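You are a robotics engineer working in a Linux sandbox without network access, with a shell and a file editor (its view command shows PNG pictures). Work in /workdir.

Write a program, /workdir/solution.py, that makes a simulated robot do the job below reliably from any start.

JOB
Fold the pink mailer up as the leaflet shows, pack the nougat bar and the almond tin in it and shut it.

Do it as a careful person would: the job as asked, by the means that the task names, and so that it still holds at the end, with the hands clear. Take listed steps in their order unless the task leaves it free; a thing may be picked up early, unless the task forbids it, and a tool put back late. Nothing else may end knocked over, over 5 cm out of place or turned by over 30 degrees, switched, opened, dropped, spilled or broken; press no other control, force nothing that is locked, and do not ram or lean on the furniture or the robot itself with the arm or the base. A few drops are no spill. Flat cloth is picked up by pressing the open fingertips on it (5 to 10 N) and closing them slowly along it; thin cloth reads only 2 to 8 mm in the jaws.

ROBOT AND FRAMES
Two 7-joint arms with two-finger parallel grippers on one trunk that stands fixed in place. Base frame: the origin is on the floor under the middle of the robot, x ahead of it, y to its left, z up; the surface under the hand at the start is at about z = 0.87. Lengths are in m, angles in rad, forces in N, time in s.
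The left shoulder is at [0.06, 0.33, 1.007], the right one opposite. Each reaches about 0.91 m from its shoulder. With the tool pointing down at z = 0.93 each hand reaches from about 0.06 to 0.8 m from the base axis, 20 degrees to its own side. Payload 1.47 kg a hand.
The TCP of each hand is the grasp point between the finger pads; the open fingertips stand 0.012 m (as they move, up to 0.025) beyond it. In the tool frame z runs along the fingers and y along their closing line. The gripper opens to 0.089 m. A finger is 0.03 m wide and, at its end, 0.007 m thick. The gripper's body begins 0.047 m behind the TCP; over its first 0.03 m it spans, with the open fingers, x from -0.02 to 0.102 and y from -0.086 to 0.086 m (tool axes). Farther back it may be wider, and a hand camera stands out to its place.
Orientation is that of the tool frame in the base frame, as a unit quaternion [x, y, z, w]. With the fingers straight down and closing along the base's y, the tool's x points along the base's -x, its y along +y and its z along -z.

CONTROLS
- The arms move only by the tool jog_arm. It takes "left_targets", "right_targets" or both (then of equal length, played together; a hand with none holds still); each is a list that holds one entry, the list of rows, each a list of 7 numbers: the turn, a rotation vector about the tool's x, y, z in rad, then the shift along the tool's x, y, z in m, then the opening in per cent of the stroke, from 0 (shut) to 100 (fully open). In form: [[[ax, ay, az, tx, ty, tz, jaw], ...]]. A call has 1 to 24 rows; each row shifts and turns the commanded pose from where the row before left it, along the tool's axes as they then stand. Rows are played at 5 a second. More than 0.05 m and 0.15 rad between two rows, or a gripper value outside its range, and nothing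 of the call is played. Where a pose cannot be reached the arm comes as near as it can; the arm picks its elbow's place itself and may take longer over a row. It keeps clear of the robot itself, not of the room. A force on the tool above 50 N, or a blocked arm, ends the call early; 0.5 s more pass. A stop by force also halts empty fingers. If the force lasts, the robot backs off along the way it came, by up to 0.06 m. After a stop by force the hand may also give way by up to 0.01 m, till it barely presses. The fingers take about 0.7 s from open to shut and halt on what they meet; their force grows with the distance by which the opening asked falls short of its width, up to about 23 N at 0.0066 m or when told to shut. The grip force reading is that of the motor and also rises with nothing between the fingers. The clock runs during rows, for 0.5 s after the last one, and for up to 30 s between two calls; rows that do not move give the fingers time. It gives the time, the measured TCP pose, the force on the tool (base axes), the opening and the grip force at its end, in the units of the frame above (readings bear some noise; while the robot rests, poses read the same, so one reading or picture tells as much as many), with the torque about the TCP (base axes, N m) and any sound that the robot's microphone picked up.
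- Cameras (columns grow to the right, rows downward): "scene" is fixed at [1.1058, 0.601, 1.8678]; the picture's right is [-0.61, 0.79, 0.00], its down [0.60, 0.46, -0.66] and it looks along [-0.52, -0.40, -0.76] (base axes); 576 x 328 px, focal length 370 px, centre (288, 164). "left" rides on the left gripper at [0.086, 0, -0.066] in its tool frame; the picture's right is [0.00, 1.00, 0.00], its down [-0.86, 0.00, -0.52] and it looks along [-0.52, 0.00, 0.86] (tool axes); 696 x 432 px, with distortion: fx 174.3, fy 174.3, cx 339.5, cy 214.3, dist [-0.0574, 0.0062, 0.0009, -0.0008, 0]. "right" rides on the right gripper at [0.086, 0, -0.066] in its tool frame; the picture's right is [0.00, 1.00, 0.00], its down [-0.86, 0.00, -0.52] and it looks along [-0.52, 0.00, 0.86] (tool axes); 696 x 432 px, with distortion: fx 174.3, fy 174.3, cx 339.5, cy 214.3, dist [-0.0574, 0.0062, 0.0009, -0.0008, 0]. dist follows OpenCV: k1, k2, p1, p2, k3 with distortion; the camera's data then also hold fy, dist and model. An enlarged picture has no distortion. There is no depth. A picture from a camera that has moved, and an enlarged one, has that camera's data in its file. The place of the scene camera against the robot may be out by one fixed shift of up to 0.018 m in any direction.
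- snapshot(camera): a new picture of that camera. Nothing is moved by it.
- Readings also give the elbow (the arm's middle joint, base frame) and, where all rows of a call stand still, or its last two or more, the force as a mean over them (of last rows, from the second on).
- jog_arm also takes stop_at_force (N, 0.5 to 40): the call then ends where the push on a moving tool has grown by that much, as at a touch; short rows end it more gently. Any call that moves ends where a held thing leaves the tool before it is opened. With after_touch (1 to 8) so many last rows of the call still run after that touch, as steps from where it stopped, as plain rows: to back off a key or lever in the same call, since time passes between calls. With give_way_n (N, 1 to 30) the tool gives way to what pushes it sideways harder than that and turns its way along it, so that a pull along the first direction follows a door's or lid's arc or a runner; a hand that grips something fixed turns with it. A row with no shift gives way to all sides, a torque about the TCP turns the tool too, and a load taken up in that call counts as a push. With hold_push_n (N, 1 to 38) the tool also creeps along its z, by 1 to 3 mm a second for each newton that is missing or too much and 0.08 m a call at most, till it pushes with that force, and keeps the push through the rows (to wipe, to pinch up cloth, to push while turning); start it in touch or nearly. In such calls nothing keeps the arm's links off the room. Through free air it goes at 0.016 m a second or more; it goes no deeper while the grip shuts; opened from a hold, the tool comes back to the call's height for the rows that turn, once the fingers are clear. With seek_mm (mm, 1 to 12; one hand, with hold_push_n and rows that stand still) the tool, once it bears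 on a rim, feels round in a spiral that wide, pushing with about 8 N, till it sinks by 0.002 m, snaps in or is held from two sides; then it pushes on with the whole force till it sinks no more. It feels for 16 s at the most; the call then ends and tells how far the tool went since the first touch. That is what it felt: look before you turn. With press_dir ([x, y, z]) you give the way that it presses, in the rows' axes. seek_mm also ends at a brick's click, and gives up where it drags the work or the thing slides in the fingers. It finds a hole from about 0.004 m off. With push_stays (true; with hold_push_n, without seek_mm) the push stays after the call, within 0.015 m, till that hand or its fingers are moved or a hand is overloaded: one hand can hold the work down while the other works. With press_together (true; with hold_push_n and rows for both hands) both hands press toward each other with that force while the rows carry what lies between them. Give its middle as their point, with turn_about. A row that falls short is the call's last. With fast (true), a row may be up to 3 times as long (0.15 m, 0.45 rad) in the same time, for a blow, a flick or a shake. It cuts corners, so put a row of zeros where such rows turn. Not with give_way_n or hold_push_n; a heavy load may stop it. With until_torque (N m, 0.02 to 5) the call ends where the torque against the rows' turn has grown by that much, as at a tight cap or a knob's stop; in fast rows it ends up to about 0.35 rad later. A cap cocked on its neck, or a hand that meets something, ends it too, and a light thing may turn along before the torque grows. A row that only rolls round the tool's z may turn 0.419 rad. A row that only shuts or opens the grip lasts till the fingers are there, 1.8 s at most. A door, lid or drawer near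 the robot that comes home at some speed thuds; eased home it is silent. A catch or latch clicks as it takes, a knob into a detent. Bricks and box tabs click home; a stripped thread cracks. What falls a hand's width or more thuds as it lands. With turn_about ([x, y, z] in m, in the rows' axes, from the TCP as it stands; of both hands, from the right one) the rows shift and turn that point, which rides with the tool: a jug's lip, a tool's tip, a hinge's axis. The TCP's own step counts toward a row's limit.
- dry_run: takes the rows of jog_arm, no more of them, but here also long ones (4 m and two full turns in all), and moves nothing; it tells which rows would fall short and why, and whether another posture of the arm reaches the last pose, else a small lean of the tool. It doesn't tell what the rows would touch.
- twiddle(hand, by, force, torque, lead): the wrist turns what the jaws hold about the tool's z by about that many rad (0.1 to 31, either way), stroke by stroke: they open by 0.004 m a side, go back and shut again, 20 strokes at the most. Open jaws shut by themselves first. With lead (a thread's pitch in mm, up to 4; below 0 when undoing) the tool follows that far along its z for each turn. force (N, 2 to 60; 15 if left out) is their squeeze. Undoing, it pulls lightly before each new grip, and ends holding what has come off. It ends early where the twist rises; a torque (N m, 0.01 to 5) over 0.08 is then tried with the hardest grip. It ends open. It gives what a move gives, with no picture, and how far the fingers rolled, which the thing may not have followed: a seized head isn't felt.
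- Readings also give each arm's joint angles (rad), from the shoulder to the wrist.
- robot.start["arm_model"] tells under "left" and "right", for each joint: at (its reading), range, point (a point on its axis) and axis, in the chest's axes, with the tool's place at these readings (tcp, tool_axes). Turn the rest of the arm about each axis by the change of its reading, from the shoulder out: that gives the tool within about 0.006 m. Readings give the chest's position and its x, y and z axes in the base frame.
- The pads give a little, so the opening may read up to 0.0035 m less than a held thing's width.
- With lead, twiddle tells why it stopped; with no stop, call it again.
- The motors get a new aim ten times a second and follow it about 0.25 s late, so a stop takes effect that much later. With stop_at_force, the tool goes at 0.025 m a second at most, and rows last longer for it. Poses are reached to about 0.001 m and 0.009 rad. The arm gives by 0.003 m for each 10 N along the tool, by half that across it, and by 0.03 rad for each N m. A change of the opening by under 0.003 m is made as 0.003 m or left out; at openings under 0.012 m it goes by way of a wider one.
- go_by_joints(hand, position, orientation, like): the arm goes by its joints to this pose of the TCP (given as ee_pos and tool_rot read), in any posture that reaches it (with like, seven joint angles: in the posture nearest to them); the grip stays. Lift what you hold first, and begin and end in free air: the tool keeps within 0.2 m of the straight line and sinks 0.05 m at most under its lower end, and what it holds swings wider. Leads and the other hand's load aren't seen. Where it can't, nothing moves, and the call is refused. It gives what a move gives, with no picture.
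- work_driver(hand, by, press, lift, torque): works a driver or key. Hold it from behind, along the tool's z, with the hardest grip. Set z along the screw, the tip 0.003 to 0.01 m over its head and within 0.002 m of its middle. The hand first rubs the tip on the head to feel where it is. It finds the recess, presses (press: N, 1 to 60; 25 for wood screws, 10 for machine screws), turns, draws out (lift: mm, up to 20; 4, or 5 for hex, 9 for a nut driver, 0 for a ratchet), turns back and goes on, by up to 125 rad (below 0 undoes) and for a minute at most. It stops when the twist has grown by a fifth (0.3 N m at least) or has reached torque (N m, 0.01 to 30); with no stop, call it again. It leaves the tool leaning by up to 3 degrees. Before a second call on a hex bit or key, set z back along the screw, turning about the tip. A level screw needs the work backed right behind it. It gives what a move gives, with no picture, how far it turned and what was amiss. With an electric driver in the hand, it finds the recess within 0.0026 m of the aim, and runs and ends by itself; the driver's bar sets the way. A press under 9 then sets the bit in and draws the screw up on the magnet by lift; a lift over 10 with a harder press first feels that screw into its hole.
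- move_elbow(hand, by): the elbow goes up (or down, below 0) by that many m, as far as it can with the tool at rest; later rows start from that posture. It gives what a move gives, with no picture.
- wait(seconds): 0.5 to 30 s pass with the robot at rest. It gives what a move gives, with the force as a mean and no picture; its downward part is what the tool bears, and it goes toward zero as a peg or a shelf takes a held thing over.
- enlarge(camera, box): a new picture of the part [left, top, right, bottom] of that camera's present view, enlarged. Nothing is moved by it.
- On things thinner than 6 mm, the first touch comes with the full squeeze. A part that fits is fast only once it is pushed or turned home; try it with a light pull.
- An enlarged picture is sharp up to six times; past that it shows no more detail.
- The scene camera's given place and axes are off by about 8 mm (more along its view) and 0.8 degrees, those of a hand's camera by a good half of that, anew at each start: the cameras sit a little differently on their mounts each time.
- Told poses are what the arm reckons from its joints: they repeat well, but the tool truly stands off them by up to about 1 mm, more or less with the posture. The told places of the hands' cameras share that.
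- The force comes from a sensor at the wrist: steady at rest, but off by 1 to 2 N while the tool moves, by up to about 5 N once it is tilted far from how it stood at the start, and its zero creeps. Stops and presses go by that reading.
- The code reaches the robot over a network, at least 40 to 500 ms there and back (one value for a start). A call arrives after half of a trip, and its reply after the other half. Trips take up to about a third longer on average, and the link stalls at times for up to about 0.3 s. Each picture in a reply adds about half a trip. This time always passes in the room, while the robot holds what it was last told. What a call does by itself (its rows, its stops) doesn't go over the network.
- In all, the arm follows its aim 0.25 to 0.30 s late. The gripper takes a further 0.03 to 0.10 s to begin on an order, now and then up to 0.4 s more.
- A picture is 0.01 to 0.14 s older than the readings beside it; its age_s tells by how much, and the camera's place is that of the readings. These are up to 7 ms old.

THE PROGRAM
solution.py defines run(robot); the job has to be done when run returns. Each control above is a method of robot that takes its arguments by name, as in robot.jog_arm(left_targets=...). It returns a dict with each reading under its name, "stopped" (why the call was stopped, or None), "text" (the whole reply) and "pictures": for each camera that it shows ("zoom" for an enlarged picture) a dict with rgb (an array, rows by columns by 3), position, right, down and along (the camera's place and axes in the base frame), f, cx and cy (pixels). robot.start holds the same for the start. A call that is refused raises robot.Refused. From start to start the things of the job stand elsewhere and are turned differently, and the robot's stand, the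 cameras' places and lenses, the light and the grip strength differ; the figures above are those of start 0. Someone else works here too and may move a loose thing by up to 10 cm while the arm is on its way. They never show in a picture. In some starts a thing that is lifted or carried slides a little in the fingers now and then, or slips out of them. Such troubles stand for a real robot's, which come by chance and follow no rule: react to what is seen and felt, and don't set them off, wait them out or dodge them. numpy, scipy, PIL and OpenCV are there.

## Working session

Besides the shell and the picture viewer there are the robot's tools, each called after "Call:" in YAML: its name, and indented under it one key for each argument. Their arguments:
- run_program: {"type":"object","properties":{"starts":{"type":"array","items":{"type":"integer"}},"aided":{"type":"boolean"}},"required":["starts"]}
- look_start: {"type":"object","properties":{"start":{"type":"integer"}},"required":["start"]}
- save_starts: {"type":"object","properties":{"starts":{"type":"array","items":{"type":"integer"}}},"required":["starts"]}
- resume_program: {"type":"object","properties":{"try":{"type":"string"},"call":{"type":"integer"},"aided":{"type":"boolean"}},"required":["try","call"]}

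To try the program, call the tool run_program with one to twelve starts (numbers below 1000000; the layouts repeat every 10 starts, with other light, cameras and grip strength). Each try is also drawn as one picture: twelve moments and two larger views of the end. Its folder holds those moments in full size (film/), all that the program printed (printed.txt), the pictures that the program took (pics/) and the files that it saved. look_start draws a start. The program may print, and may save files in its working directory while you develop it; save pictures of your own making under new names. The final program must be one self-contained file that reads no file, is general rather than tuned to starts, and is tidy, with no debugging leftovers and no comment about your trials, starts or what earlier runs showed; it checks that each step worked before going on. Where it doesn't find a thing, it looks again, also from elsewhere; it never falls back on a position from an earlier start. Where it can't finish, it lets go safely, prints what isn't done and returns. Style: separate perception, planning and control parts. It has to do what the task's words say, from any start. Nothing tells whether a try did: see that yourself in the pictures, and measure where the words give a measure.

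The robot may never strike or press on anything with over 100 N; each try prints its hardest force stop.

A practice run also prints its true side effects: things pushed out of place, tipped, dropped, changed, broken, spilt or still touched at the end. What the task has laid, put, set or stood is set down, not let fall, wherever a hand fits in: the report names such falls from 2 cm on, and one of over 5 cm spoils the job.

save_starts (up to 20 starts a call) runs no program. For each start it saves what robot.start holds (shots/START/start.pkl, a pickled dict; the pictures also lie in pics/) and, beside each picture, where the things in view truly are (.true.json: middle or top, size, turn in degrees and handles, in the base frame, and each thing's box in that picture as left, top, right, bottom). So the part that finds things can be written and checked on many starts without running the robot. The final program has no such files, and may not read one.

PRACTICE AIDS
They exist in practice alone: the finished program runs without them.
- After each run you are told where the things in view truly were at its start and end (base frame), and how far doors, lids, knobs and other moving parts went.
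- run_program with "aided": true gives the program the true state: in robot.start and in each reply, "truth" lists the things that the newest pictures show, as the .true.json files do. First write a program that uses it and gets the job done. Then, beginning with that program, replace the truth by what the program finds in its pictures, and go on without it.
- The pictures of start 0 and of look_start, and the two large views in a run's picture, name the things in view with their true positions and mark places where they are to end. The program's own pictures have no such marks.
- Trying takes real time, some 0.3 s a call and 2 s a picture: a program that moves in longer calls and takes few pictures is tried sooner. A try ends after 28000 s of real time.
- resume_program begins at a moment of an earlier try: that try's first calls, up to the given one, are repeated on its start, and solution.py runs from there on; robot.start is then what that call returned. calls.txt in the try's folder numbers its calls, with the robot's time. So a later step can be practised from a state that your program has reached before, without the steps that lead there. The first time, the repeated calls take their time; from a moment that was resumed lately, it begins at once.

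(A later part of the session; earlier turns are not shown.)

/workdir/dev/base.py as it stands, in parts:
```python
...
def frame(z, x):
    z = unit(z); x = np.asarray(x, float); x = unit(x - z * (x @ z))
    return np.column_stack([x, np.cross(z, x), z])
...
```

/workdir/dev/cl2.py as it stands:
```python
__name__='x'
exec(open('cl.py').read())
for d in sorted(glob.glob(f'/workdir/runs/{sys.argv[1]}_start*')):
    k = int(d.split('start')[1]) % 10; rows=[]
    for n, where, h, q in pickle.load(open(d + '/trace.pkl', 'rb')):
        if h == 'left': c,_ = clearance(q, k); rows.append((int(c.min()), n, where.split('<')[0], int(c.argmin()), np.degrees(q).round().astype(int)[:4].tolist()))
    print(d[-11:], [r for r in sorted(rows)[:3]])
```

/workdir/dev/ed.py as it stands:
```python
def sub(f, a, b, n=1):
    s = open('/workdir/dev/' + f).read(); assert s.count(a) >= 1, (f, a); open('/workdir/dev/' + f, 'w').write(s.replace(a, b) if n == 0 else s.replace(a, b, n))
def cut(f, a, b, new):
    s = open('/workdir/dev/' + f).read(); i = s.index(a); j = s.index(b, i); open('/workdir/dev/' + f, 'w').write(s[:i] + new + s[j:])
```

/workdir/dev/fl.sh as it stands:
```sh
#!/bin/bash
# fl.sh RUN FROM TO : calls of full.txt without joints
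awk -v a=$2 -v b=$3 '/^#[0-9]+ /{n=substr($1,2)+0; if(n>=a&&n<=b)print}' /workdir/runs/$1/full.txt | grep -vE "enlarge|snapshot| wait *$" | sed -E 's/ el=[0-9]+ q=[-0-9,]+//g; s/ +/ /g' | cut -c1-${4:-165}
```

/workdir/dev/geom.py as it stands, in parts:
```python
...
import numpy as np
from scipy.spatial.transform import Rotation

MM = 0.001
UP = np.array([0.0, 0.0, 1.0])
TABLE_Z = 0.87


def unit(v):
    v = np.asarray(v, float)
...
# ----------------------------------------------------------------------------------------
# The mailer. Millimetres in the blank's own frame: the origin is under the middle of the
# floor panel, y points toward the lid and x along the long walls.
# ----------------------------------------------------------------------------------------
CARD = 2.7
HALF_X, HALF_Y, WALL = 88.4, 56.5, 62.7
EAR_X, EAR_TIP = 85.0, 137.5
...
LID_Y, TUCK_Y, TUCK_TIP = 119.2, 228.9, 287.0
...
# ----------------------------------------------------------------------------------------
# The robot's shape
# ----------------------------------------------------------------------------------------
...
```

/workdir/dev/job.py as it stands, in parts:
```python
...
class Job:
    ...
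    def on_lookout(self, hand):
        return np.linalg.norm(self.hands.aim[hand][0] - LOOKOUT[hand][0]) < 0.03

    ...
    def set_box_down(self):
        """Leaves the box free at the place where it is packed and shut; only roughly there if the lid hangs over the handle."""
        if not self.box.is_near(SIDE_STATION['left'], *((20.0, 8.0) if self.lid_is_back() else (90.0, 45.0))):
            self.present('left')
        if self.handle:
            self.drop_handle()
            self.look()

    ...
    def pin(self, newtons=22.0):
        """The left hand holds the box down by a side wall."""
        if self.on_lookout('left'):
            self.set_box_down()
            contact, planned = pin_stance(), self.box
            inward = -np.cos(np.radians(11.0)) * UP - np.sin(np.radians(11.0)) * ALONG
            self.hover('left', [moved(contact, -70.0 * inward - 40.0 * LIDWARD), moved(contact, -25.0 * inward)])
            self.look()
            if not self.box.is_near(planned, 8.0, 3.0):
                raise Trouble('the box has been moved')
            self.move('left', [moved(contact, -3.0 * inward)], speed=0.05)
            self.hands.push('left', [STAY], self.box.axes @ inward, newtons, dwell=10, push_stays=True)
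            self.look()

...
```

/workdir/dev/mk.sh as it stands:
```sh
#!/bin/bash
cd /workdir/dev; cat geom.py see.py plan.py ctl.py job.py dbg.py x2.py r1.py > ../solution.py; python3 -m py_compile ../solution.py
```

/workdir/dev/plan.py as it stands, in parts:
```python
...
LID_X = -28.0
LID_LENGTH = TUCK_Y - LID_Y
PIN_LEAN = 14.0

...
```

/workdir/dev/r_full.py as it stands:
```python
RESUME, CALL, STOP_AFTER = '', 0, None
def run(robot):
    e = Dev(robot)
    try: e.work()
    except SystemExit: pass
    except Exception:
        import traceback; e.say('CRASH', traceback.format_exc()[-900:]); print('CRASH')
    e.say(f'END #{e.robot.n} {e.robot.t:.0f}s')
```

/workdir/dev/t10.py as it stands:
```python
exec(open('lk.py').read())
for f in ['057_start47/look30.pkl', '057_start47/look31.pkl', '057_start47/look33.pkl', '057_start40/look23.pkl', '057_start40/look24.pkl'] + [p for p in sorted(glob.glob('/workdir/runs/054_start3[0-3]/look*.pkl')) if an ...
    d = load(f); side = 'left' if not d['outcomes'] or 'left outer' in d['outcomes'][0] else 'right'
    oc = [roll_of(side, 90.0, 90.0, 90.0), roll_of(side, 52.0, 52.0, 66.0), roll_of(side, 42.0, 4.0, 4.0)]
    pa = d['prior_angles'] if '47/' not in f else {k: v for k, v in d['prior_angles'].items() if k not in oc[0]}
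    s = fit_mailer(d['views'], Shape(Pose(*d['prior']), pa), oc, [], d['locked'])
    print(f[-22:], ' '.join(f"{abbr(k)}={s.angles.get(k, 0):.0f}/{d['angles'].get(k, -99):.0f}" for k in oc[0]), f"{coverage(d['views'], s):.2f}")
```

```bash
cd /workdir/dev; ./fl.sh 058_start45 418 481 150 | grep -E "tuck=|lid=|off=|W=" | cut -c1-150; python3 cl2.py 058 2>&1 | tail -9 | cut -c1-200
```

```text
#421 954s lean_lid_back:8<fold_wing:1 (l F=[ 9 2 34] z=80.9) r tip=[-55.9 126.8 156.3] F=[ 1 -2 0] op=0.0 tuck=40 lid=-47 
#422 961s lean_lid_back:9<fold_wing:1 wait (l F=[ 9 2 33] z=81.0) tuck=42 back=88 
#423 964s lean_lid_back:10<fold_wing:1 (l F=[ 9 2 33] z=81.0) r tip=[-56.3 47.1 179.8] F=[1 0 0] op=0.0 tuck=54 lid=-16 
#426 968s unpin:1<lean_lid_back:12 l tip=[ 98.7 -0.6 121.3] F=[-1 0 0] op=59.5 RW=82 
#427 974s withdraw:1<unpin:2 l tip=[267.1 -5.3 301.6] F=[-1 0 0] op=59.5 r tip=[-196.7 239.1 267.8] F=[0 0 0] op=0.0 off=[-0.8 2.9],0 RW=79 
#428 975s withdraw:4<unpin:2 go_by_joints r tip=[-193.6 239.7 268.9] F=[0 0 0] op=0.0 off=[-1. 2.9],0 
#430 L48 lr moved=[-1. 1.3],1 err=[-0. -1.6],0.3 cov=0.91 lid=-16/-16 tuck=63/54
#435 992s carry:6<present:7 l tip=[ 40.3 -82.4 36. ] F=[-1 0 -2] op=2.7 off=[16.8 -7.7],60 
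#436 996s carry:6<present:7 l tip=[108.2 -34.1 32.9] F=[-1 0 -1] op=2.7 off=[ 32.9 -16.7],120 
#441 1009s fold_wing:8 r tip=[89.6 42.6 88.3] F=[0 0 1] op=0.0 RW=84 
#442 1012s fold_wing:8 r tip=[49.5 45.6 92.2] F=[ 1 -2 1] op=0.0 RW=163 lid=-21 
#444 1022s fold_wing:10 r tip=[ 92. 39.1 159.2] F=[0 0 0] op=0.0 RW=96 lid=-16 
#450 L50 rr moved=[-0.3 0.6],0 err=[-0.4 1.4],-0.1 cov=0.93 RW=96/96
#451 1039s carry:6<present:7 l tip=[-52.3 14.7 35.7] F=[ 0 1 -2] op=2.7 off=[ 18.5 -18.5],-72 
#452 1042s carry:6<present:7 l tip=[49. 39.4 32.8] F=[ 0 1 -1] op=2.7 off=[ 39.7 -37.4],-145 
#465 1074s fold_wing:8 r tip=[-49.6 45.8 93.1] F=[ 0 -1 0] op=0.0 LW=162 lid=-20 
#466 1081s fold_wing:9 wait LW=160 
#467 1083s fold_wing:10 r tip=[-92.6 39.2 159.5] F=[1 0 0] op=0.0 LW=96 lid=-16 
#473 L53 rr moved=[-0.4 0.2],0 err=[-0.7 -1.6],-0.2 cov=0.88 LW=96/96
#476 1103s swing_lid:7 (l F=[ 1 -23 0] z=56.7) r tip=[-25.7 -9.4 134.9] F=[-5 31 32] op=0.0 off=[ 5.1 -16.2],5 lid=31 tuck=-29 RW=85 back=91 
#477 1110s swing_lid:8 wait (l F=[ 1 -22 0] z=55.9) (r F=[-5 27 30] z=150.6) off=[ 5.7 -18. ],7 
#478 1112s swing_lid:9 r tip=[-27.9 67. 151.4] F=[1 0 0] op=0.0 tuck=-7 lid=5 
#481 L54 r moved=[1.7 0.3],0 err=[ 0.2 -1.2],-0.4 cov=0.57 lid=9/5 RW=98/86 tuck=54/-7
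058_start40 [(86, 376, 'pick:11', 1, [22, 30, -34, 94]), (88, 377, 'pick:12', 1, [22, 30, -34, 94]), (98, 375, 'pick:10', 1, [22, 28, -35, 91])]
058_start42 [(53, 397, 'pick:11', 1, [24, 32, -23, 89]), (58, 398, 'pick:12', 1, [24, 31, -23, 88]), (71, 0, 'start', 2, [-47, -15, 9, 109])]
058_start43 [(64, 376, 'pick:11', 1, [25, 32, -23, 89]), (68, 377, 'pick:12', 1, [25, 31, -23, 88]), (69, 29, 'stroke:9', 1, [33, 38, -17, 78])]
058_start44 [(95, 356, 'pick:11', 1, [12, 42, -34, 76]), (96, 357, 'pick:12', 1, [12, 42, -34, 75]), (99, 355, 'pick:10', 1, [12, 41, -34, 72])]
058_start45 [(113, 359, 'pick:11', 1, [24, 27, -32, 98]), (115, 360, 'pick:12', 1, [24, 27, -32, 98]), (122, 358, 'pick:10', 1, [25, 25, -33, 95])]
058_start47 [(75, 457, 'pick:11', 1, [29, 19, -36, 109]), (79, 458, 'pick:12', 1, [29, 19, -37, 109]), (92, 456, 'pick:10', 1, [30, 17, -38, 107])]
058_start48 [(52, 467, 'pick:11', 1, [22, 38, -21, 79]), (52, 488, 'pick:11', 1, [23, 38, -23, 79]), (53, 476, 'set_down:3', 1, [22, 37, -21, 79])]
058_start49 [(8, 423, 'withdraw:1', 1, [-4, 61, -22, 25]), (30, 422, 'slide:7', 1, [2, 56, -28, 42]), (41, 421, 'slide:6', 1, [5, 56, -28, 52])]
```

```bash
cd /workdir/dev; cat > /tmp/e.py <<'E'
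from ed import *
sub('job.py', "        if self.on_lookout('left'):\n            self.set_box_down()", "        if self.handle or self.on_lookout('left'):\n            self.set_box_down()")
E
PYTHONPATH=. python3 /tmp/e.py; echo "RESUME, CALL, STOP_AFTER = '058_start45', 387, None" > r1.py; tail -n +2 r_full.py >> r1.py; ./mk.sh; grep -n "def pin" -A4 job.py
```

```text
605:    def pin(self, newtons=22.0):
606-        """The left hand holds the box down by a side wall."""
607-        if self.handle or self.on_lookout('left'):
608-            self.set_box_down()
609-            contact, planned = pin_stance(), self.box
```

Call:
resume_program:
  try: "058_start45"
  call: 387
  aided: true

```text
start 45: the program ran to its end; ended at 1153 s after 111 calls; force stops 0; side effects: none; picture: runs/059_start45/film.png
truly, at the start (base frame, m): pink mailer middle [0.554, 0.05, 0.871], turned 154.0 degrees; nougat bar middle [0.573, -0.273, 0.879], turned -9.0 degrees; pink mailer inside top [0.552, 0.047, 0.873], turned 154.0 degrees; almond tin middle [0.632, 0.357, 0.88], turned 90.0 degrees; pink mailer right inner wall middle [0.384, 0.133, 0.871], turned to -0.0 degrees (shut 90.0, open 0.0); pink mailer right front ear middle [0.493, 0.176, 0.871], turned to 0.0 degrees (shut 90.0, open 0.0); pink mailer right wall top middle [0.415, 0.118, 0.871], turned to -0.0 degrees (shut 90.0, open 0.0); pink mailer right outer wall middle [0.446, 0.103, 0.871], turned to 0.0 degrees (shut 90.0, open 0.0); pink mailer tuck flap middle [0.442, -0.181, 0.871], turned to 0.0 degrees (shut 90.0, open 0.0); pink mailer right lid wing middle [0.387, -0.063, 0.871], turned to 0.0 degrees (shut 90.0, open 0.0); pink mailer right back ear middle [0.417,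 0.02, 0.871], turned to 0.0 degrees (shut 90.0, open 0.0); pink mailer front wall middle [0.592, 0.129, 0.871], turned to -0.0 degrees (shut 90.0, open 0.0); pink mailer lid middle [0.478, -0.107, 0.871], turned to 0.0 degrees (shut 90.0, open 0.0); mailer leaflet middle [0.422, 0.569, 1.003], turned 81.0 degrees; pink mailer back wall middle [0.515, -0.029, 0.871], turned to -0.0 degrees (shut 90.0, open 0.0); pink mailer left lid wing middle [0.568, -0.151, 0.871], turned to 0.0 degrees (shut 90.0, open 0.0)
truly, at the end (base frame, m): pink mailer middle [0.483, -0.074, 0.871], turned 100.0 degrees; nougat bar middle [0.513, -0.068, 0.882], turned -81.0 degrees; almond tin middle [0.464, -0.077, 0.883], turned 100.0 degrees; pink mailer right wall top middle [0.468, 0.01, 0.934], turned to 93.7 degrees (shut 90.0, open 0.0); pink mailer left wall top middle [0.499, -0.158, 0.934], turned to 92.7 degrees (shut 90.0, open 0.0); pink mailer right outer wall middle [0.467, 0.013, 0.903], turned to 89.6 degrees (shut 90.0, open 0.0); pink mailer right lid wing middle [0.469, -0.002, 0.909], turned to 97.8 degrees (shut 90.0, open 0.0); pink mailer right inner wall middle [0.469, 0.006, 0.903], turned to 85.6 degrees (shut 90.0, open 0.0); pink mailer right front ear middle [0.499, 0.015, 0.902], turned to 89.5 degrees (shut 90.0, open 0.0); pink mailer left back ear middle [0.468, -0.164, 0.901], turned to 89.5 degrees (shut 90.0, open 0.0); pink mailer left outer wall middle [0.499, -0.161, 0.903], turned to 89.6 degrees (shut 90.0, open 0.0); pink mailer left lid wing middle [0.496, -0.148, 0.909], turned to 96.3 degrees (shut 90.0, open 0.0); pink mailer left inner wall middle [0.498, -0.154, 0.903], turned to 86.7 degrees (shut 90.0, open 0.0); pink mailer lid middle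 [0.483, -0.074, 0.932], turned to 91.3 degrees (shut 90.0, open 0.0); pink mailer left front ear middle [0.53, -0.152, 0.902], turned to 89.5 degrees (shut 90.0, open 0.0); pink mailer back wall middle [0.428, -0.084, 0.903], turned to 91.0 degrees (shut 90.0, open 0.0)
truly, parts that move: pink mailer right inner wall turns from 90 (shut) to 0 (open) degrees: -0 at the start, -0 to 113.2 on the way, 85.6 at the end; pink mailer right front ear turns from 90 (shut) to 0 (open) degrees: 0 at the start, -25.1 to 156.7 on the way, 89.5 at the end; pink mailer right wall top turns from 90 (shut) to 0 (open) degrees: -0 at the start, -0 to 99 on the way, 93.7 at the end; pink mailer right outer wall turns from 90 (shut) to 0 (open) degrees: 0 at the start, 0 to 90.5 on the way, 89.6 at the end; pink mailer tuck flap turns from 90 (shut) to 0 (open) degrees: 0 at the start, 0 to 115.6 on the way, 88.2 at the end; pink mailer right lid wing turns from 90 (shut) to 0 (open) degrees: 0 at the start, 0 to 166.4 on the way, 97.8 at the end; pink mailer right back ear turns from 90 (shut) to 0 (open) degrees: 0 at the start, -61.5 to 157.9 on the way, 89.5 at the end; pink mailer front wall turns from 90 (shut) to 0 (open) degrees: -0 at the start, -0 to 145.5 on the way, 89.3 at the end
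swing the lid forward: stopped in row 14 (left hand): the held thing left the tool; the commanded pose is now the measured one
The mailer is folded, packed and shut.
```

```bash
cd /workdir/dev; cat mk.sh; cat see.py | sed -n '1,287p'
```

```text
#!/bin/bash
cd /workdir/dev; cat geom.py see.py plan.py ctl.py job.py dbg.py x2.py r1.py > ../solution.py; python3 -m py_compile ../solution.py


# ----------------------------------------------------------------------------------------
# Perception: pictures
# ----------------------------------------------------------------------------------------

GRIPPER_BALLS = ((0.0, 0.0, -72.0, 52.0), (0.0, 0.0, -120.0, 62.0), (0.0, 0.0, -180.0, 60.0), (0.0, 0.0, -240.0, 60.0))
CAMERA_BALL = (72.0, 0.0, -72.0, 42.0)


def axes_of(picture):
    return Rotation.from_matrix(np.column_stack([picture[key] for key in ('right', 'down', 'along')])).as_matrix()


def distorted(lens, rays):
    """Pixels of rays that are given in a camera's axes."""
    x, y = (rays[..., k] / np.maximum(rays[..., 2], 1e-3) for k in (0, 1))
    if 'dist' in lens:
        k1, k2, p1, p2, k3 = lens['dist']
        r2 = np.minimum(x * x + y * y, 8.0)
        radial = 1.0 + r2 * (k1 + r2 * (k2 + r2 * k3))
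        x, y = x * radial + 2.0 * p1 * x * y + p2 * (r2 + 2.0 * x * x), y * radial + p1 * (r2 + 2.0 * y * y) + 2.0 * p2 * x * y
    return np.stack([lens['f'] * x + lens['cx'], lens.get('fy', lens['f']) * y + lens['cy']], -1) - 0.5


def hand_balls(position, attitude, opening, whole):
    """Balls (x, y, z, radius) that cover a gripper; unless `whole`, what its own camera sees of it."""
    balls = [(0.0, side * (opening / 2.0 + out), along, radius) for side in (-1.0, 1.0)
             for out, along, radius in ((4.0, 10.0, 17.0), (8.0, -12.0, 21.0), (14.0, -38.0, 25.0))]
    balls = np.array(balls + (list(GRIPPER_BALLS) + [CAMERA_BALL] if whole else [GRIPPER_BALLS[0]])) * MM
    return np.c_[position + balls[:, :3] @ attitude.T, balls[:, 3]]


def sample(image, pixels):
    flat = np.asarray(pixels, np.float32).reshape(-1, 2)
    rows = -(-len(flat) // 1024)
    padded = np.resize(flat, (rows, 1024, 2))
    values = cv2.remap(image, padded, None, cv2.INTER_LINEAR, borderMode=cv2.BORDER_REPLICATE)
    return values.reshape(rows * 1024, -1)[:len(flat)].reshape(np.shape(pixels)[:-1] + image.shape[2:])


class View:
    """A picture, the place of its camera, and the parts of the robot that may be in the way."""

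    def __init__(self, picture, camera, tool, balls):
        self.picture, self.camera, self.tool, self.balls = picture, camera, tool, balls
        self.told = np.array(picture['position']), axes_of(picture)
        red, green, blue = cv2.split(cv2.GaussianBlur(np.asarray(picture['rgb'], np.float32), (0, 0), 0.9) + 12.0)
        self.chroma = red + blue - 2.0 * green
        self.magenta, self.blue, self.light = np.log(red * blue / green ** 2), np.log(blue / red), np.log(red + green)
        self.pink = np.clip((self.magenta - 0.08) / 0.12, 0.0, 1.0)
        self.correct(np.zeros(6))

    def correct(self, error):
        """Allows for the camera's error on its mount: a shift (mm) and a turn (degrees) in tool axes."""
        self.position = self.told[0] + self.tool @ error[:3] * MM
        self.axes = from_rotvec(self.tool @ np.radians(error[3:])) @ self.told[1]

    def project(self, points):
        return distorted(self.picture, (points - self.position) @ self.axes)

    def votes(self):
        """1 where the picture is pink, -1 where it is not, and 0 on the robot and round the rim."""
        votes = 2.0 * self.pink - 1.0
        for *centre, radius in self.balls:
            way = np.array(centre) - self.position
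            if way @ self.axes[:, 2] > radius:
                first = unit(np.cross(way, self.axes[:, 0]))
                ring = [centre + radius * turn(unit(way), angle) @ first for angle in np.arange(0.0, 6.2, 0.4)]
                cv2.fillConvexPoly(votes, self.project(np.array(ring)).clip(-5000, 5000).astype(np.int32), 0.0)
        votes[[0, -1]], votes[:, [0, -1]] = 0.0, 0.0
        return votes

    def shows(self, points):
        """Which points lie in the picture and are not behind the robot."""
        pixels = self.project(points)
        inside = np.all((pixels > 3.0) & (pixels < np.array(self.pink.shape[::-1]) - 4.0), -1)
        rays, centres = points - self.position, self.balls[:, :3] - self.position
        part = np.clip(rays @ centres.T / np.sum(rays ** 2, -1)[..., None], 0.0, 1.0)
        misses = np.linalg.norm(part[..., None] * rays[..., None, :] - centres, axis=-1) > self.balls[:, 3]
        return inside & misses.all(-1) & (rays @ self.axes[:, 2] > 0.02)


# ----------------------------------------------------------------------------------------
# Perception: the mailer, by fitting the edges of its panels to the pictures
# ----------------------------------------------------------------------------------------

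NAMES = list(PANELS)
LEEWAY = {'back': 3.0, 'lid': 8.0, 'tuck': 2.0}
WELL_COVERED = 0.8
Shape = namedtuple('Shape', 'box angles')


def panel_samples():
    """Points along the panels' outlines with their outward directions and, on a crease, the panel
    that turns about it; points on the panels' faces; and each panel as half planes."""
    edges, faces, planes = [], [], np.tile([0.0, 0.0, -np.inf], (len(NAMES), 16, 1))
    for index, (name, panel) in enumerate(PANELS.items()):
        corners = panel.outline
        for first, last in zip(corners, np.roll(corners, -1, 0)):
            length = np.linalg.norm(last - first)
            out = np.array([last[1] - first[1], first[0] - last[0]]) / length
            out *= np.sign(out @ (first - corners.mean(0)))
            for part in (np.arange(int(length / 9.0)) + 0.5) / max(int(length / 9.0), 1):
                point = first + (last - first) * part
                creases = [k for k, (other, piece) in enumerate(PANELS.items()) if piece.parent and name in (other, piece.parent)
                           and abs((point - piece.pivot[:2]) @ piece.out[:2]) < 0.1]
                edges.append((index, *point, *out, creases[0] if creases else -1))
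        hull = cv2.convexHull(corners.astype(np.float32))[:, 0].astype(float)
        for k, (first, last) in enumerate(zip(hull, np.roll(hull, -1, 0))):
            out = unit([last[1] - first[1], first[0] - last[0]])
            out *= np.sign(out @ (first - hull.mean(0)))
            planes[index, k] = *out, -out @ first
        low, high = corners.min(0) + 5.0, corners.max(0) - 5.0
        grid = [np.linspace(a, b, 1 + int(abs(b - a) / 16.0)) for a, b in zip(low, high)]
        faces += [(index, x, y) for x in grid[0] for y in grid[1] if np.all(planes[index] @ (x, y, 1.0) < -3.0)]
    return np.array(edges), np.array(faces), planes


EDGES, FACES, HALF_PLANES = panel_samples()


def frames(shape):
    """Rotation and shift (mm) from each panel's flat place to the base frame."""
    rots, shifts = (np.array(column) for column in zip(*fold(shape.angles).values()))
    return shape.box.axes @ rots, shifts @ shape.box.axes.T + shape.box.origin / MM


def in_space(placing, panels, points):
    return (np.einsum('nij,nj->ni', placing[0][panels], points) + placing[1][panels]) * MM


def outline_points(shape):
    return in_space(frames(shape), EDGES[:, 0].astype(int), np.c_[EDGES[:, 1:3], np.zeros(len(EDGES))])


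def in_sight(view, placing, samples):
    """Of these samples, those that the view shows: their rows, and their flat points on the face that is seen."""
    rots, shifts = placing
    panels = samples[:, 0].astype(int)
    eyes = np.einsum('pji,pj->pi', rots, view.position / MM - shifts) - CARD / 2.0 * UP
    flat = np.c_[samples[:, 1:3], CARD * (eyes[panels, 2] > 0.0)]
    points = in_space(placing, panels, flat)
    distances = np.linalg.norm(points - view.position, axis=1) / MM
    local = np.einsum('pji,npj->npi', rots, points[:, None] / MM - shifts) - CARD / 2.0 * UP
    part = eyes[:, 2] / (eyes[:, 2] - local[..., 2] + 1e-9)
    hits = eyes[:, :2] + part[..., None] * (local[..., :2] - eyes[:, :2])
    within = (np.einsum('npi,pki->npk', hits, HALF_PLANES[..., :2]) + HALF_PLANES[..., 2]).max(-1) < 0.0
    hidden = within & (part > 0.0) & (part < 1.0 - 0.8 / distances[:, None]) & (panels[:, None] != np.arange(len(NAMES)))
    rows = np.flatnonzero(~hidden.any(1) & (np.abs(eyes[panels, 2]) > 0.1 * distances) & view.shows(points))
    return rows, flat[rows]


class Outline:
    """The edges of a shape that one view shows. A crease is an edge only from outside, and when it is bent."""

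    def __init__(self, view, shape):
        placing = frames(shape)
        rows, flat = in_sight(view, placing, EDGES)
        creases = EDGES[rows, 5].astype(int)
        bends = np.array([shape.angles.get(name, 0.0) for name in NAMES])[creases]
        sharp = (creases < 0) | (np.where(flat[:, 2] > 0.0, -bends, bends) > 50.0)
        rows, self.flat = rows[sharp], flat[sharp]
        self.view, self.panels, self.out = view, EDGES[rows, 0].astype(int), np.c_[EDGES[rows, 3:5], np.zeros(len(rows))]
        self.pixels = self.project(placing)
        tangents = self.project(placing, np.cross(UP, self.out)) - self.pixels
        self.lengths = np.linalg.norm(tangents, axis=1)
        self.tangents = tangents / self.lengths[:, None]
        normals = self.tangents[:, ::-1] * [1.0, -1.0]
        self.normals = normals * np.sign(np.sum(normals * (self.project(placing, self.out) - self.pixels), 1))[:, None]
        self.scales = view.picture['f'] * MM / np.linalg.norm(in_space(placing, self.panels, self.flat) - view.position, axis=1)

    def project(self, placing, offset=0.0):
        return self.view.project(in_space(placing, self.panels, self.flat + offset))

    def match(self, slack):
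        """For each edge point, how far (mm) outward the picture has an edge, and how clear (0 to 1)
        that is; edges count the less, the further they lie beyond `slack` mm."""
        if not len(self.pixels):
            return np.zeros(0), np.zeros(0)
        reach = int(np.ceil(2.2 * slack * self.scales.max())) + 3
        across = np.arange(-reach, reach + 1.0)
        lines = self.pixels[:, None] + across[:, None] * self.normals[:, None]
        chroma = np.mean([sample(self.view.chroma, lines + along * self.tangents[:, None]) for along in (-2.0, 0.0, 2.0)], 0)
        drop = (chroma[:, :-2] - chroma[:, 2:]) / (np.maximum(chroma[:, :-2], chroma[:, 2:]).clip(0.0) + 20.0)
        strength = np.maximum(drop, -0.5 * drop) * sample(self.view.pink, lines[:, :-2] - self.normals[:, None])
        before, peak, after = strength[:, :-2], strength[:, 1:-1], strength[:, 2:]
        offsets = (across[2:-2] + 0.5 * (after - before) / np.maximum(2.0 * peak - before - after, 1e-6)) / self.scales[:, None]
        clarity = np.where((peak >= before) & (peak > after), peak ** 2 / (peak ** 2 + 0.12 ** 2), 0.0)
        clarity = clarity * np.exp(-0.5 * np.minimum(offsets / slack, 9.0) ** 2)
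        best = np.arange(len(clarity)), clarity.argmax(1)
        return offsets[best], clarity[best]


def agreement(views, shape, slack):
    """How well a shape fits: edges that are there count for it, missing edges and faces against it.
    Also gives the share of its edges that are there."""
    score, found, length = 0.0, 0.0, 1e-6
    for view in views:
        outline = Outline(view, shape)
        weights, (_, clarity) = outline.lengths / outline.scales, outline.match(slack)
        placing = frames(shape)
        rows, flat = in_sight(view, placing, FACES)
        faces = sample(view.pink, view.project(in_space(placing, FACES[rows, 0].astype(int), flat))) if len(rows) else np.zeros(0)
        score += weights @ (clarity - 0.3) - 0.7 * np.sum(1.0 - faces)
        found, length = found + weights @ clarity, length + weights.sum()
    return score, found / length


def changed(shape, creases, change):
    """A shape shifted (mm), turned and with these creases bent further (degrees)."""
    box = Pose(*(shape.box.origin + [change[0] * MM, change[1] * MM, 0.0]), shape.box.yaw + np.radians(change[2]))
    return Shape(box, {**shape.angles, **{name: shape.angles.get(name, 0.0) + more for name, more in zip(creases, change[3:])}})


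def edge_equations(view, shape, creases, slack):
    """An outline, the offsets of the picture's edges from it, their weights, and how the offsets go with the shape."""
    outline = Outline(view, shape)
    offsets, clarity = outline.match(slack)
    moves = [outline.project(frames(changed(shape, creases, 0.1 * step))) for step in np.eye(3 + len(creases))]
    return outline, offsets, clarity ** 2 * outline.lengths / outline.scales, edge_slopes(outline, moves)


def edge_slopes(outline, moves):
    return np.column_stack([np.sum((pixels - outline.pixels) * outline.normals, 1) / outline.scales / 0.1 for pixels in moves])


def refine(views, shape, leeway, slacks=(6.0, 4.0, 2.5, 1.5, 1.5)):
    """Draws a shape onto the edges near it. `leeway` tells how far (degrees) each crease may be off."""
    creases = list(leeway)
    stiffness = np.diag(2.0 / np.array([10.0, 10.0, 4.0, *leeway.values()]) ** 2)
    total = np.zeros(len(stiffness))
    for slack in slacks:
        normal, pull = stiffness * slack, -stiffness @ total * slack
        for view in views:
            _, offsets, weights, slopes = edge_equations(view, shape, creases, slack)
            normal, pull = normal + slopes.T @ (weights[:, None] * slopes), pull + slopes.T @ (weights * offsets)
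        change = np.linalg.solve(normal, pull)
        shape, total = changed(shape, creases, change), total + change
    return shape


def telltales(view, shape):
    """Points (mm, the box's frame) that should look pink, and points beside the outline that should not:
    there the view has neither a panel nor its mirror image in the table."""
    placing, outline = frames(shape), Outline(view, shape)
    covered = np.zeros(view.pink.shape, np.float32)
    for index, panel in enumerate(PANELS.values()):
        corners = in_space(placing, [index] * len(panel.outline), np.c_[panel.outline, np.zeros(len(panel.outline))])
        for image in (corners, corners - 2.0 * (corners - TABLE_Z) * UP):
            cv2.fillPoly(covered, [view.project(image).clip(-5000, 5000).astype(np.int32)], 1.0)
    inside, outside = (in_space(placing, outline.panels, outline.flat + reach * outline.out) for reach in (-9.0, 9.0))
    free = sample(covered, view.project(outside)) < 0.5 if len(outside) else []
    return shape.box.local(inside[free][::2]), shape.box.local(outside[free][::2])


def search(views, shape, reach, turns):
    """The place that best covers the pink, up to `reach` mm from the shape's and at one of these turns (degrees)."""
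    grid = np.arange(-reach, reach + 1.0, 10.0) * MM
    origins = shape.box.origin + np.stack(np.meshgrid(grid, grid, [0.0]), -1).reshape(-1, 3)
    scores = np.zeros((len(turns), len(origins)))
    for view in views:
        votes = view.votes()
        for sign, points in zip((1.0, -1.0), telltales(view, shape)):
            for row, angle in zip(scores, turns if len(points) else ()):
                offsets = points @ turn(UP, shape.box.yaw + np.radians(angle)).T * MM
                row += sign * sample(votes, view.project(origins[:, None] + offsets)).sum(1)
    row, column = np.unravel_index(scores.argmax(), scores.shape)
    return Shape(Pose(*origins[column], shape.box.yaw + np.radians(turns[row])), shape.angles)


def coverage(views, shape):
    """The share of a shape's telltales that look as they should, less the share that do not."""
    votes = [sign * sample(view.votes(), view.project(shape.box.point(points)))
             for view in views for sign, points in zip((1.0, -1.0), telltales(view, shape)) if len(points)]
    return sum(part.sum() for part in votes) / (8.0 + sum(np.count_nonzero(part) for part in votes))


def sweep(views, shape, crease, low, high):
    """The shape with this crease at the angle that fits best; of like angles, the one expected."""
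    expected = shape.angles.get(crease, 0.0)
    angles = np.append(np.arange(low, high + 1.0, 4.0), expected)
    shapes = [Shape(shape.box, {**shape.angles, crease: angle}) for angle in angles]
    scores = [agreement(views, trial, 3.0)[0] for trial in shapes] - 1.5 * np.tanh(np.abs(angles - expected) / 20.0)
    return shapes[int(np.argmax(scores))]
```

```bash
cd /workdir/dev; sed -n '343,440p' see.py; ls ../*.py; python3 -m pyflakes --version 2>&1 | head -1
```

```text
# ----------------------------------------------------------------------------------------
# Perception: the bar and the tin, by the print on their tops
# ----------------------------------------------------------------------------------------


def square(half, step):
    line = np.arange(-int(half / step), int(half / step) + 1) * step
    return np.meshgrid(line, line)


def patch_mean(image, patch):
    return cv2.filter2D(image, -1, (patch / patch.sum()).astype(np.float32), borderType=cv2.BORDER_REPLICATE)


def bar_likeness(view, pixels, step):
    """A light label between two blue ends."""
    x, y = square(58.0, step)
    blue, light = np.clip((sample(view.blue, pixels) - np.median(view.blue)) / 0.6, 0.0, 1.0), sample(view.light, pixels)
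    label, flanks = ((np.abs(x) < 43.0) & rows for rows in (np.abs(y) < 17.0, np.abs(np.abs(y) - 20.5) < 3.5))
    ends = [(np.abs(x - side * 49.5) < 6.5) & (np.abs(y) < 17.0) for side in (-1.0, 1.0)]
    contrast = sum(np.tanh(patch_mean(light, label) - patch_mean(light, other)) for other in (flanks, ends[0] | ends[1]))
    return (np.minimum(*(patch_mean(blue, end) for end in ends)) - patch_mean(blue, label)) * (0.7 + 0.3 * contrast)


def tin_likeness(view, pixels, step):
    """A red disc that stands out from what is round it on all sides."""
    x, y = square(34.0, step)
    red, radius, bearing = np.clip(sample(view.magenta, pixels), -0.3, 1.5), np.hypot(x, y), np.arctan2(y, x)
    sectors = [np.cos(bearing - middle) > 0.7 for middle in np.arange(6) * np.pi / 3.0]
    rim = np.abs(radius - 25.0 - 1.5 * step) < 1.5 * step + 0.5
    steps_down = [patch_mean(red, (radius < 24.5) & (radius > 14.0) & sector) - patch_mean(red, rim & sector) for sector in sectors]
    return np.minimum(1.5 * np.min(steps_down, 0), np.mean(steps_down, 0))


LIKENESS = {BAR: bar_likeness, TIN: tin_likeness}


def spot_item(item, view, near, reach, step, turns):
    """What is most like an item, up to `reach` mm from `near` and at one of these turns from it, and how like."""
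    x, y = square(reach + item.length / 2.0, step)
    best = None, -np.inf
    for angle in turns if item is BAR else [0.0]:
        frame = Pose(*near.origin, near.yaw + np.radians(angle))
        points = frame.point(np.stack([x, y, np.full_like(x, item.height)], -1))
        likeness = np.where(np.hypot(x, y) <= reach, LIKENESS[item](view, view.project(points), step), -np.inf)
        at = np.unravel_index(likeness.argmax(), likeness.shape)
        if likeness[at] > best[1]:
            best = Pose(*frame.point([x[at], y[at], 0.0]), frame.yaw), likeness[at]
    return best


def best_sighting(item, views, near, reach):
    """Where the views show an item, up to `reach` mm from `near`, or None."""
    for view in views:
        rough, _ = spot_item(item, view, near, reach, 4.0, np.arange(0.0, 180.0, 8.0))
        spot, likeness = spot_item(item, view, rough, 10.0, 1.0, np.arange(-8.0, 8.1, 1.0))
        if likeness > 0.3:
            return spot
    return None


class Eyes:
    """Takes the pictures, and allows for how the hands' cameras sit on their mounts."""

    def __init__(self, robot, hands):
        self.robot, self.hands = robot, hands
        self.lenses = {hand: robot.start['pictures'][hand] for hand in HANDS}
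        self.errors = {camera: np.zeros(6) for camera in (*HANDS, 'scene')}
        self.mounts = {}
        for hand, picture in self.lenses.items():
            position, attitude = hands.pose(hand)
            self.mounts[hand] = (np.array(picture['position']) - position) @ attitude, attitude.T @ axes_of(picture)

    def view(self, picture, camera):
        balls = np.vstack([hand_balls(*self.hands.pose(hand), self.hands.opening(hand), hand != camera) for hand in HANDS])
        view = View(picture, camera, self.hands.pose(camera)[1] if camera in HANDS else np.eye(3), balls)
        view.correct(self.errors[camera])
        return view

    def snapshot(self, camera):
        return self.view(self.robot.snapshot(camera=camera)['pictures'][camera], camera)

    def photograph(self, hand, points):
        """An enlarged picture that holds these points."""
        position, attitude = self.hands.pose(hand)
        offset, axes = self.mounts[hand]
        pixels = distorted(self.lenses[hand], ((points - position) @ attitude - offset) @ axes)
        height, width = self.lenses[hand]['rgb'].shape[:2]
        left, top = np.clip(pixels.min(0) - 16.0, 0.0, [width - 60, height - 60])
        right, bottom = np.clip(pixels.max(0) + 16.0, [left + 59, top + 59], [width, height])
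        return self.view(self.robot.enlarge(camera=hand, box=[int(left), int(top), int(right), int(bottom)])['pictures']['zoom'], hand)
../solution.py
python3.13: No module named pyflakes
```

```bash
cd /workdir/dev; cat > head.py <<'E'
"""Folds a flat mailer into a box, packs a nougat bar and an almond tin in it, and shuts it.

Geometry    the blank as panels on creases, and the shape of the arms
Perception  finds the mailer, the angles of its creases and the two items in the cameras' pictures
Planning    turns what was seen into waypoints for the fingers
Control     plays waypoints on the robot
The job     does the leaflet's steps in their order, and looks after each whether it has worked
"""

E
python3 - <<'E'
s = open('geom.py').read()
if '# Geometry' not in s:
    s = s.replace('''from scipy.spatial.transform import Rotation

MM = 0.001''', '''from scipy.spatial.transform import Rotation


# ----------------------------------------------------------------------------------------
# Geometry: frames
# ----------------------------------------------------------------------------------------

MM = 0.001''')
    s = s.replace('''# The mailer. Millimetres in the blank's own frame: the origin is under the middle of the
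# floor panel, y points toward the lid and x along the long walls.''', '''# Geometry: the mailer, in millimetres and in the blank's own frame. The origin is under
# the middle of the floor panel, y points toward the lid and x along the long walls.''')
    s = s.replace("# The robot's shape", "# Geometry: the robot")
    open('geom.py', 'w').write(s)
E
cat > mkfinal.sh <<'E'
#!/bin/bash
cd /workdir/dev; cat head.py geom.py see.py plan.py ctl.py job.py > ../solution.py; python3 -m py_compile ../solution.py; md5sum ../solution.py; wc -l ../solution.py
E
chmod +x mkfinal.sh; ./mkfinal.sh; python3 - <<'E'
import ast, re, collections
src = open('/workdir/solution.py').read(); tree = ast.parse(src)
words = collections.Counter(re.findall(r'[A-Za-z_]\w*', src))
names = set()
for n in ast.walk(tree):
    if isinstance(n, (ast.FunctionDef, ast.ClassDef)): names.add(n.name)
for n in tree.body:
    if isinstance(n, ast.Assign):
        for t in n.targets: names |= {x.id for x in ast.walk(t) if isinstance(x, ast.Name)}
print('unused:', [n for n in names if words[n] < 2])
for f in ast.walk(tree):
    if isinstance(f, ast.FunctionDef):
        loads = {x.id for x in ast.walk(f) if isinstance(x, ast.Name) and isinstance(x.ctx, ast.Load)}
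        stores = {x.id for x in ast.walk(f) if isinstance(x, ast.Name) and isinstance(x.ctx, ast.Store)} | {a.arg for a in f.args.args}
        u = stores - loads - {'_', 'self'}
        if u: print(f.name, u)
print('max line', max(map(len, src.splitlines())), [w for w in ('truth', 'open(', 'pickle', 'start ', 'trial', 'debug') if w in src])
E
grep -n "trial\|start " /workdir/solution.py | cut -c1-110 | head -30; rm -rf /workdir/__pycache__
```

```text
2794e84da21638d2e70eb78ee5e14185  ../solution.py
2000 ../solution.py
unused: ['LID_LENGTH', 'WALL', 'run']
max line 135 ['start ', 'trial']
533:    scores = [agreement(views, trial, 3.0)[0] for trial in shapes] - 1.5 * np.tanh(np.abs(angles - expecte
540:    def settled(trial):
541:        return refine(views, trial, {name: LEEWAY.get(name, 5.0) for name in trial.angles if name not in l
543:    def best(trials):
544:        scores = [agreement(views, trial, 2.5)[0] for trial in trials]
545:        return trials[int(np.argmax(np.array(scores) - 1.5 * np.arange(len(scores))))]
547:    def with_lid(trial):
548:        lid = trial.angles.get('lid')
549:        return trial if lid is None else sweep(views, trial, 'lid', lid - 28.0, lid + 28.0)
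558:        trial = best([settled(with_lid(Shape(box, guess))) for guess in guesses])
560:            trial = sweep(views, trial, crease, -44.0, 116.0)
561:        return settled(trial)
1452:        hand, start = WALL_HAND[wall], pry_stance(wall, 0.0, 8.0)
1581:        start = ear_stance(side, wall, 0.0, 48.0 if wall == 'back' else 28.0)
1601:        start = nudge_stance(side, 75.0)
1672:        start = wing_stance(side, lid, 0.0, 24.0, 15.0)
1881:        start = swinging_stance(-56.0)
1892:        start = straddling_stance(0.0)
```

```bash
cd /workdir/dev; cat > /tmp/e.py <<'E'
from ed import *
import re
sub('geom.py', "HALF_X, HALF_Y, WALL = 88.4, 56.5, 62.7", "HALF_X, HALF_Y = 88.4, 56.5")
sub('plan.py', "LID_LENGTH = TUCK_Y - LID_Y\n", "")
s = open('/workdir/dev/see.py').read(); s = re.sub(r'\btrials\b', 'shapes', s); s = re.sub(r'\btrial\b', 'option', s); open('/workdir/dev/see.py', 'w').write(s)
E
PYTHONPATH=. python3 /tmp/e.py; cp r_full.py r1.py; ./mk.sh; python3 mock.py 2>&1 | tail -2; python3 mock.py 0.03 1 2>&1 | tail -2 | cut -c1-200; python3 t10.py 2>&1 | head -3; ./mkfinal.sh; cp ../solution.py sol_060.py; rm -rf /workdir/__pycache__; sed -n '/^def fit_mailer/,/return best(fits)/p' ../solution.py | grep -n "shapes\|option"
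```

```text
END #362 817s

END #403 923s

057_start47/look30.pkl LO=38/42 LT=4/1 LI=4/1 0.92
057_start47/look31.pkl LO=39/41 LT=2/1 LI=2/1 0.83
057_start47/look33.pkl LO=89/33 LT=90/-0 LI=90/0 0.83
7fa822faef8d4b19b0d9e10148aaf020  ../solution.py
1999 ../solution.py
4:    def settled(option):
5:        return refine(views, option, {name: LEEWAY.get(name, 5.0) for name in option.angles if name not in locked})
7:    def best(shapes):
8:        scores = [agreement(views, option, 2.5)[0] for option in shapes]
9:        return shapes[int(np.argmax(np.array(scores) - 1.5 * np.arange(len(scores))))]
11:    def with_lid(option):
12:        lid = option.angles.get('lid')
13:        return option if lid is None else sweep(views, option, 'lid', lid - 28.0, lid + 28.0)
22:        option = best([settled(with_lid(Shape(box, guess))) for guess in guesses])
24:            option = sweep(views, option, crease, -44.0, 116.0)
25:        return settled(option)
```

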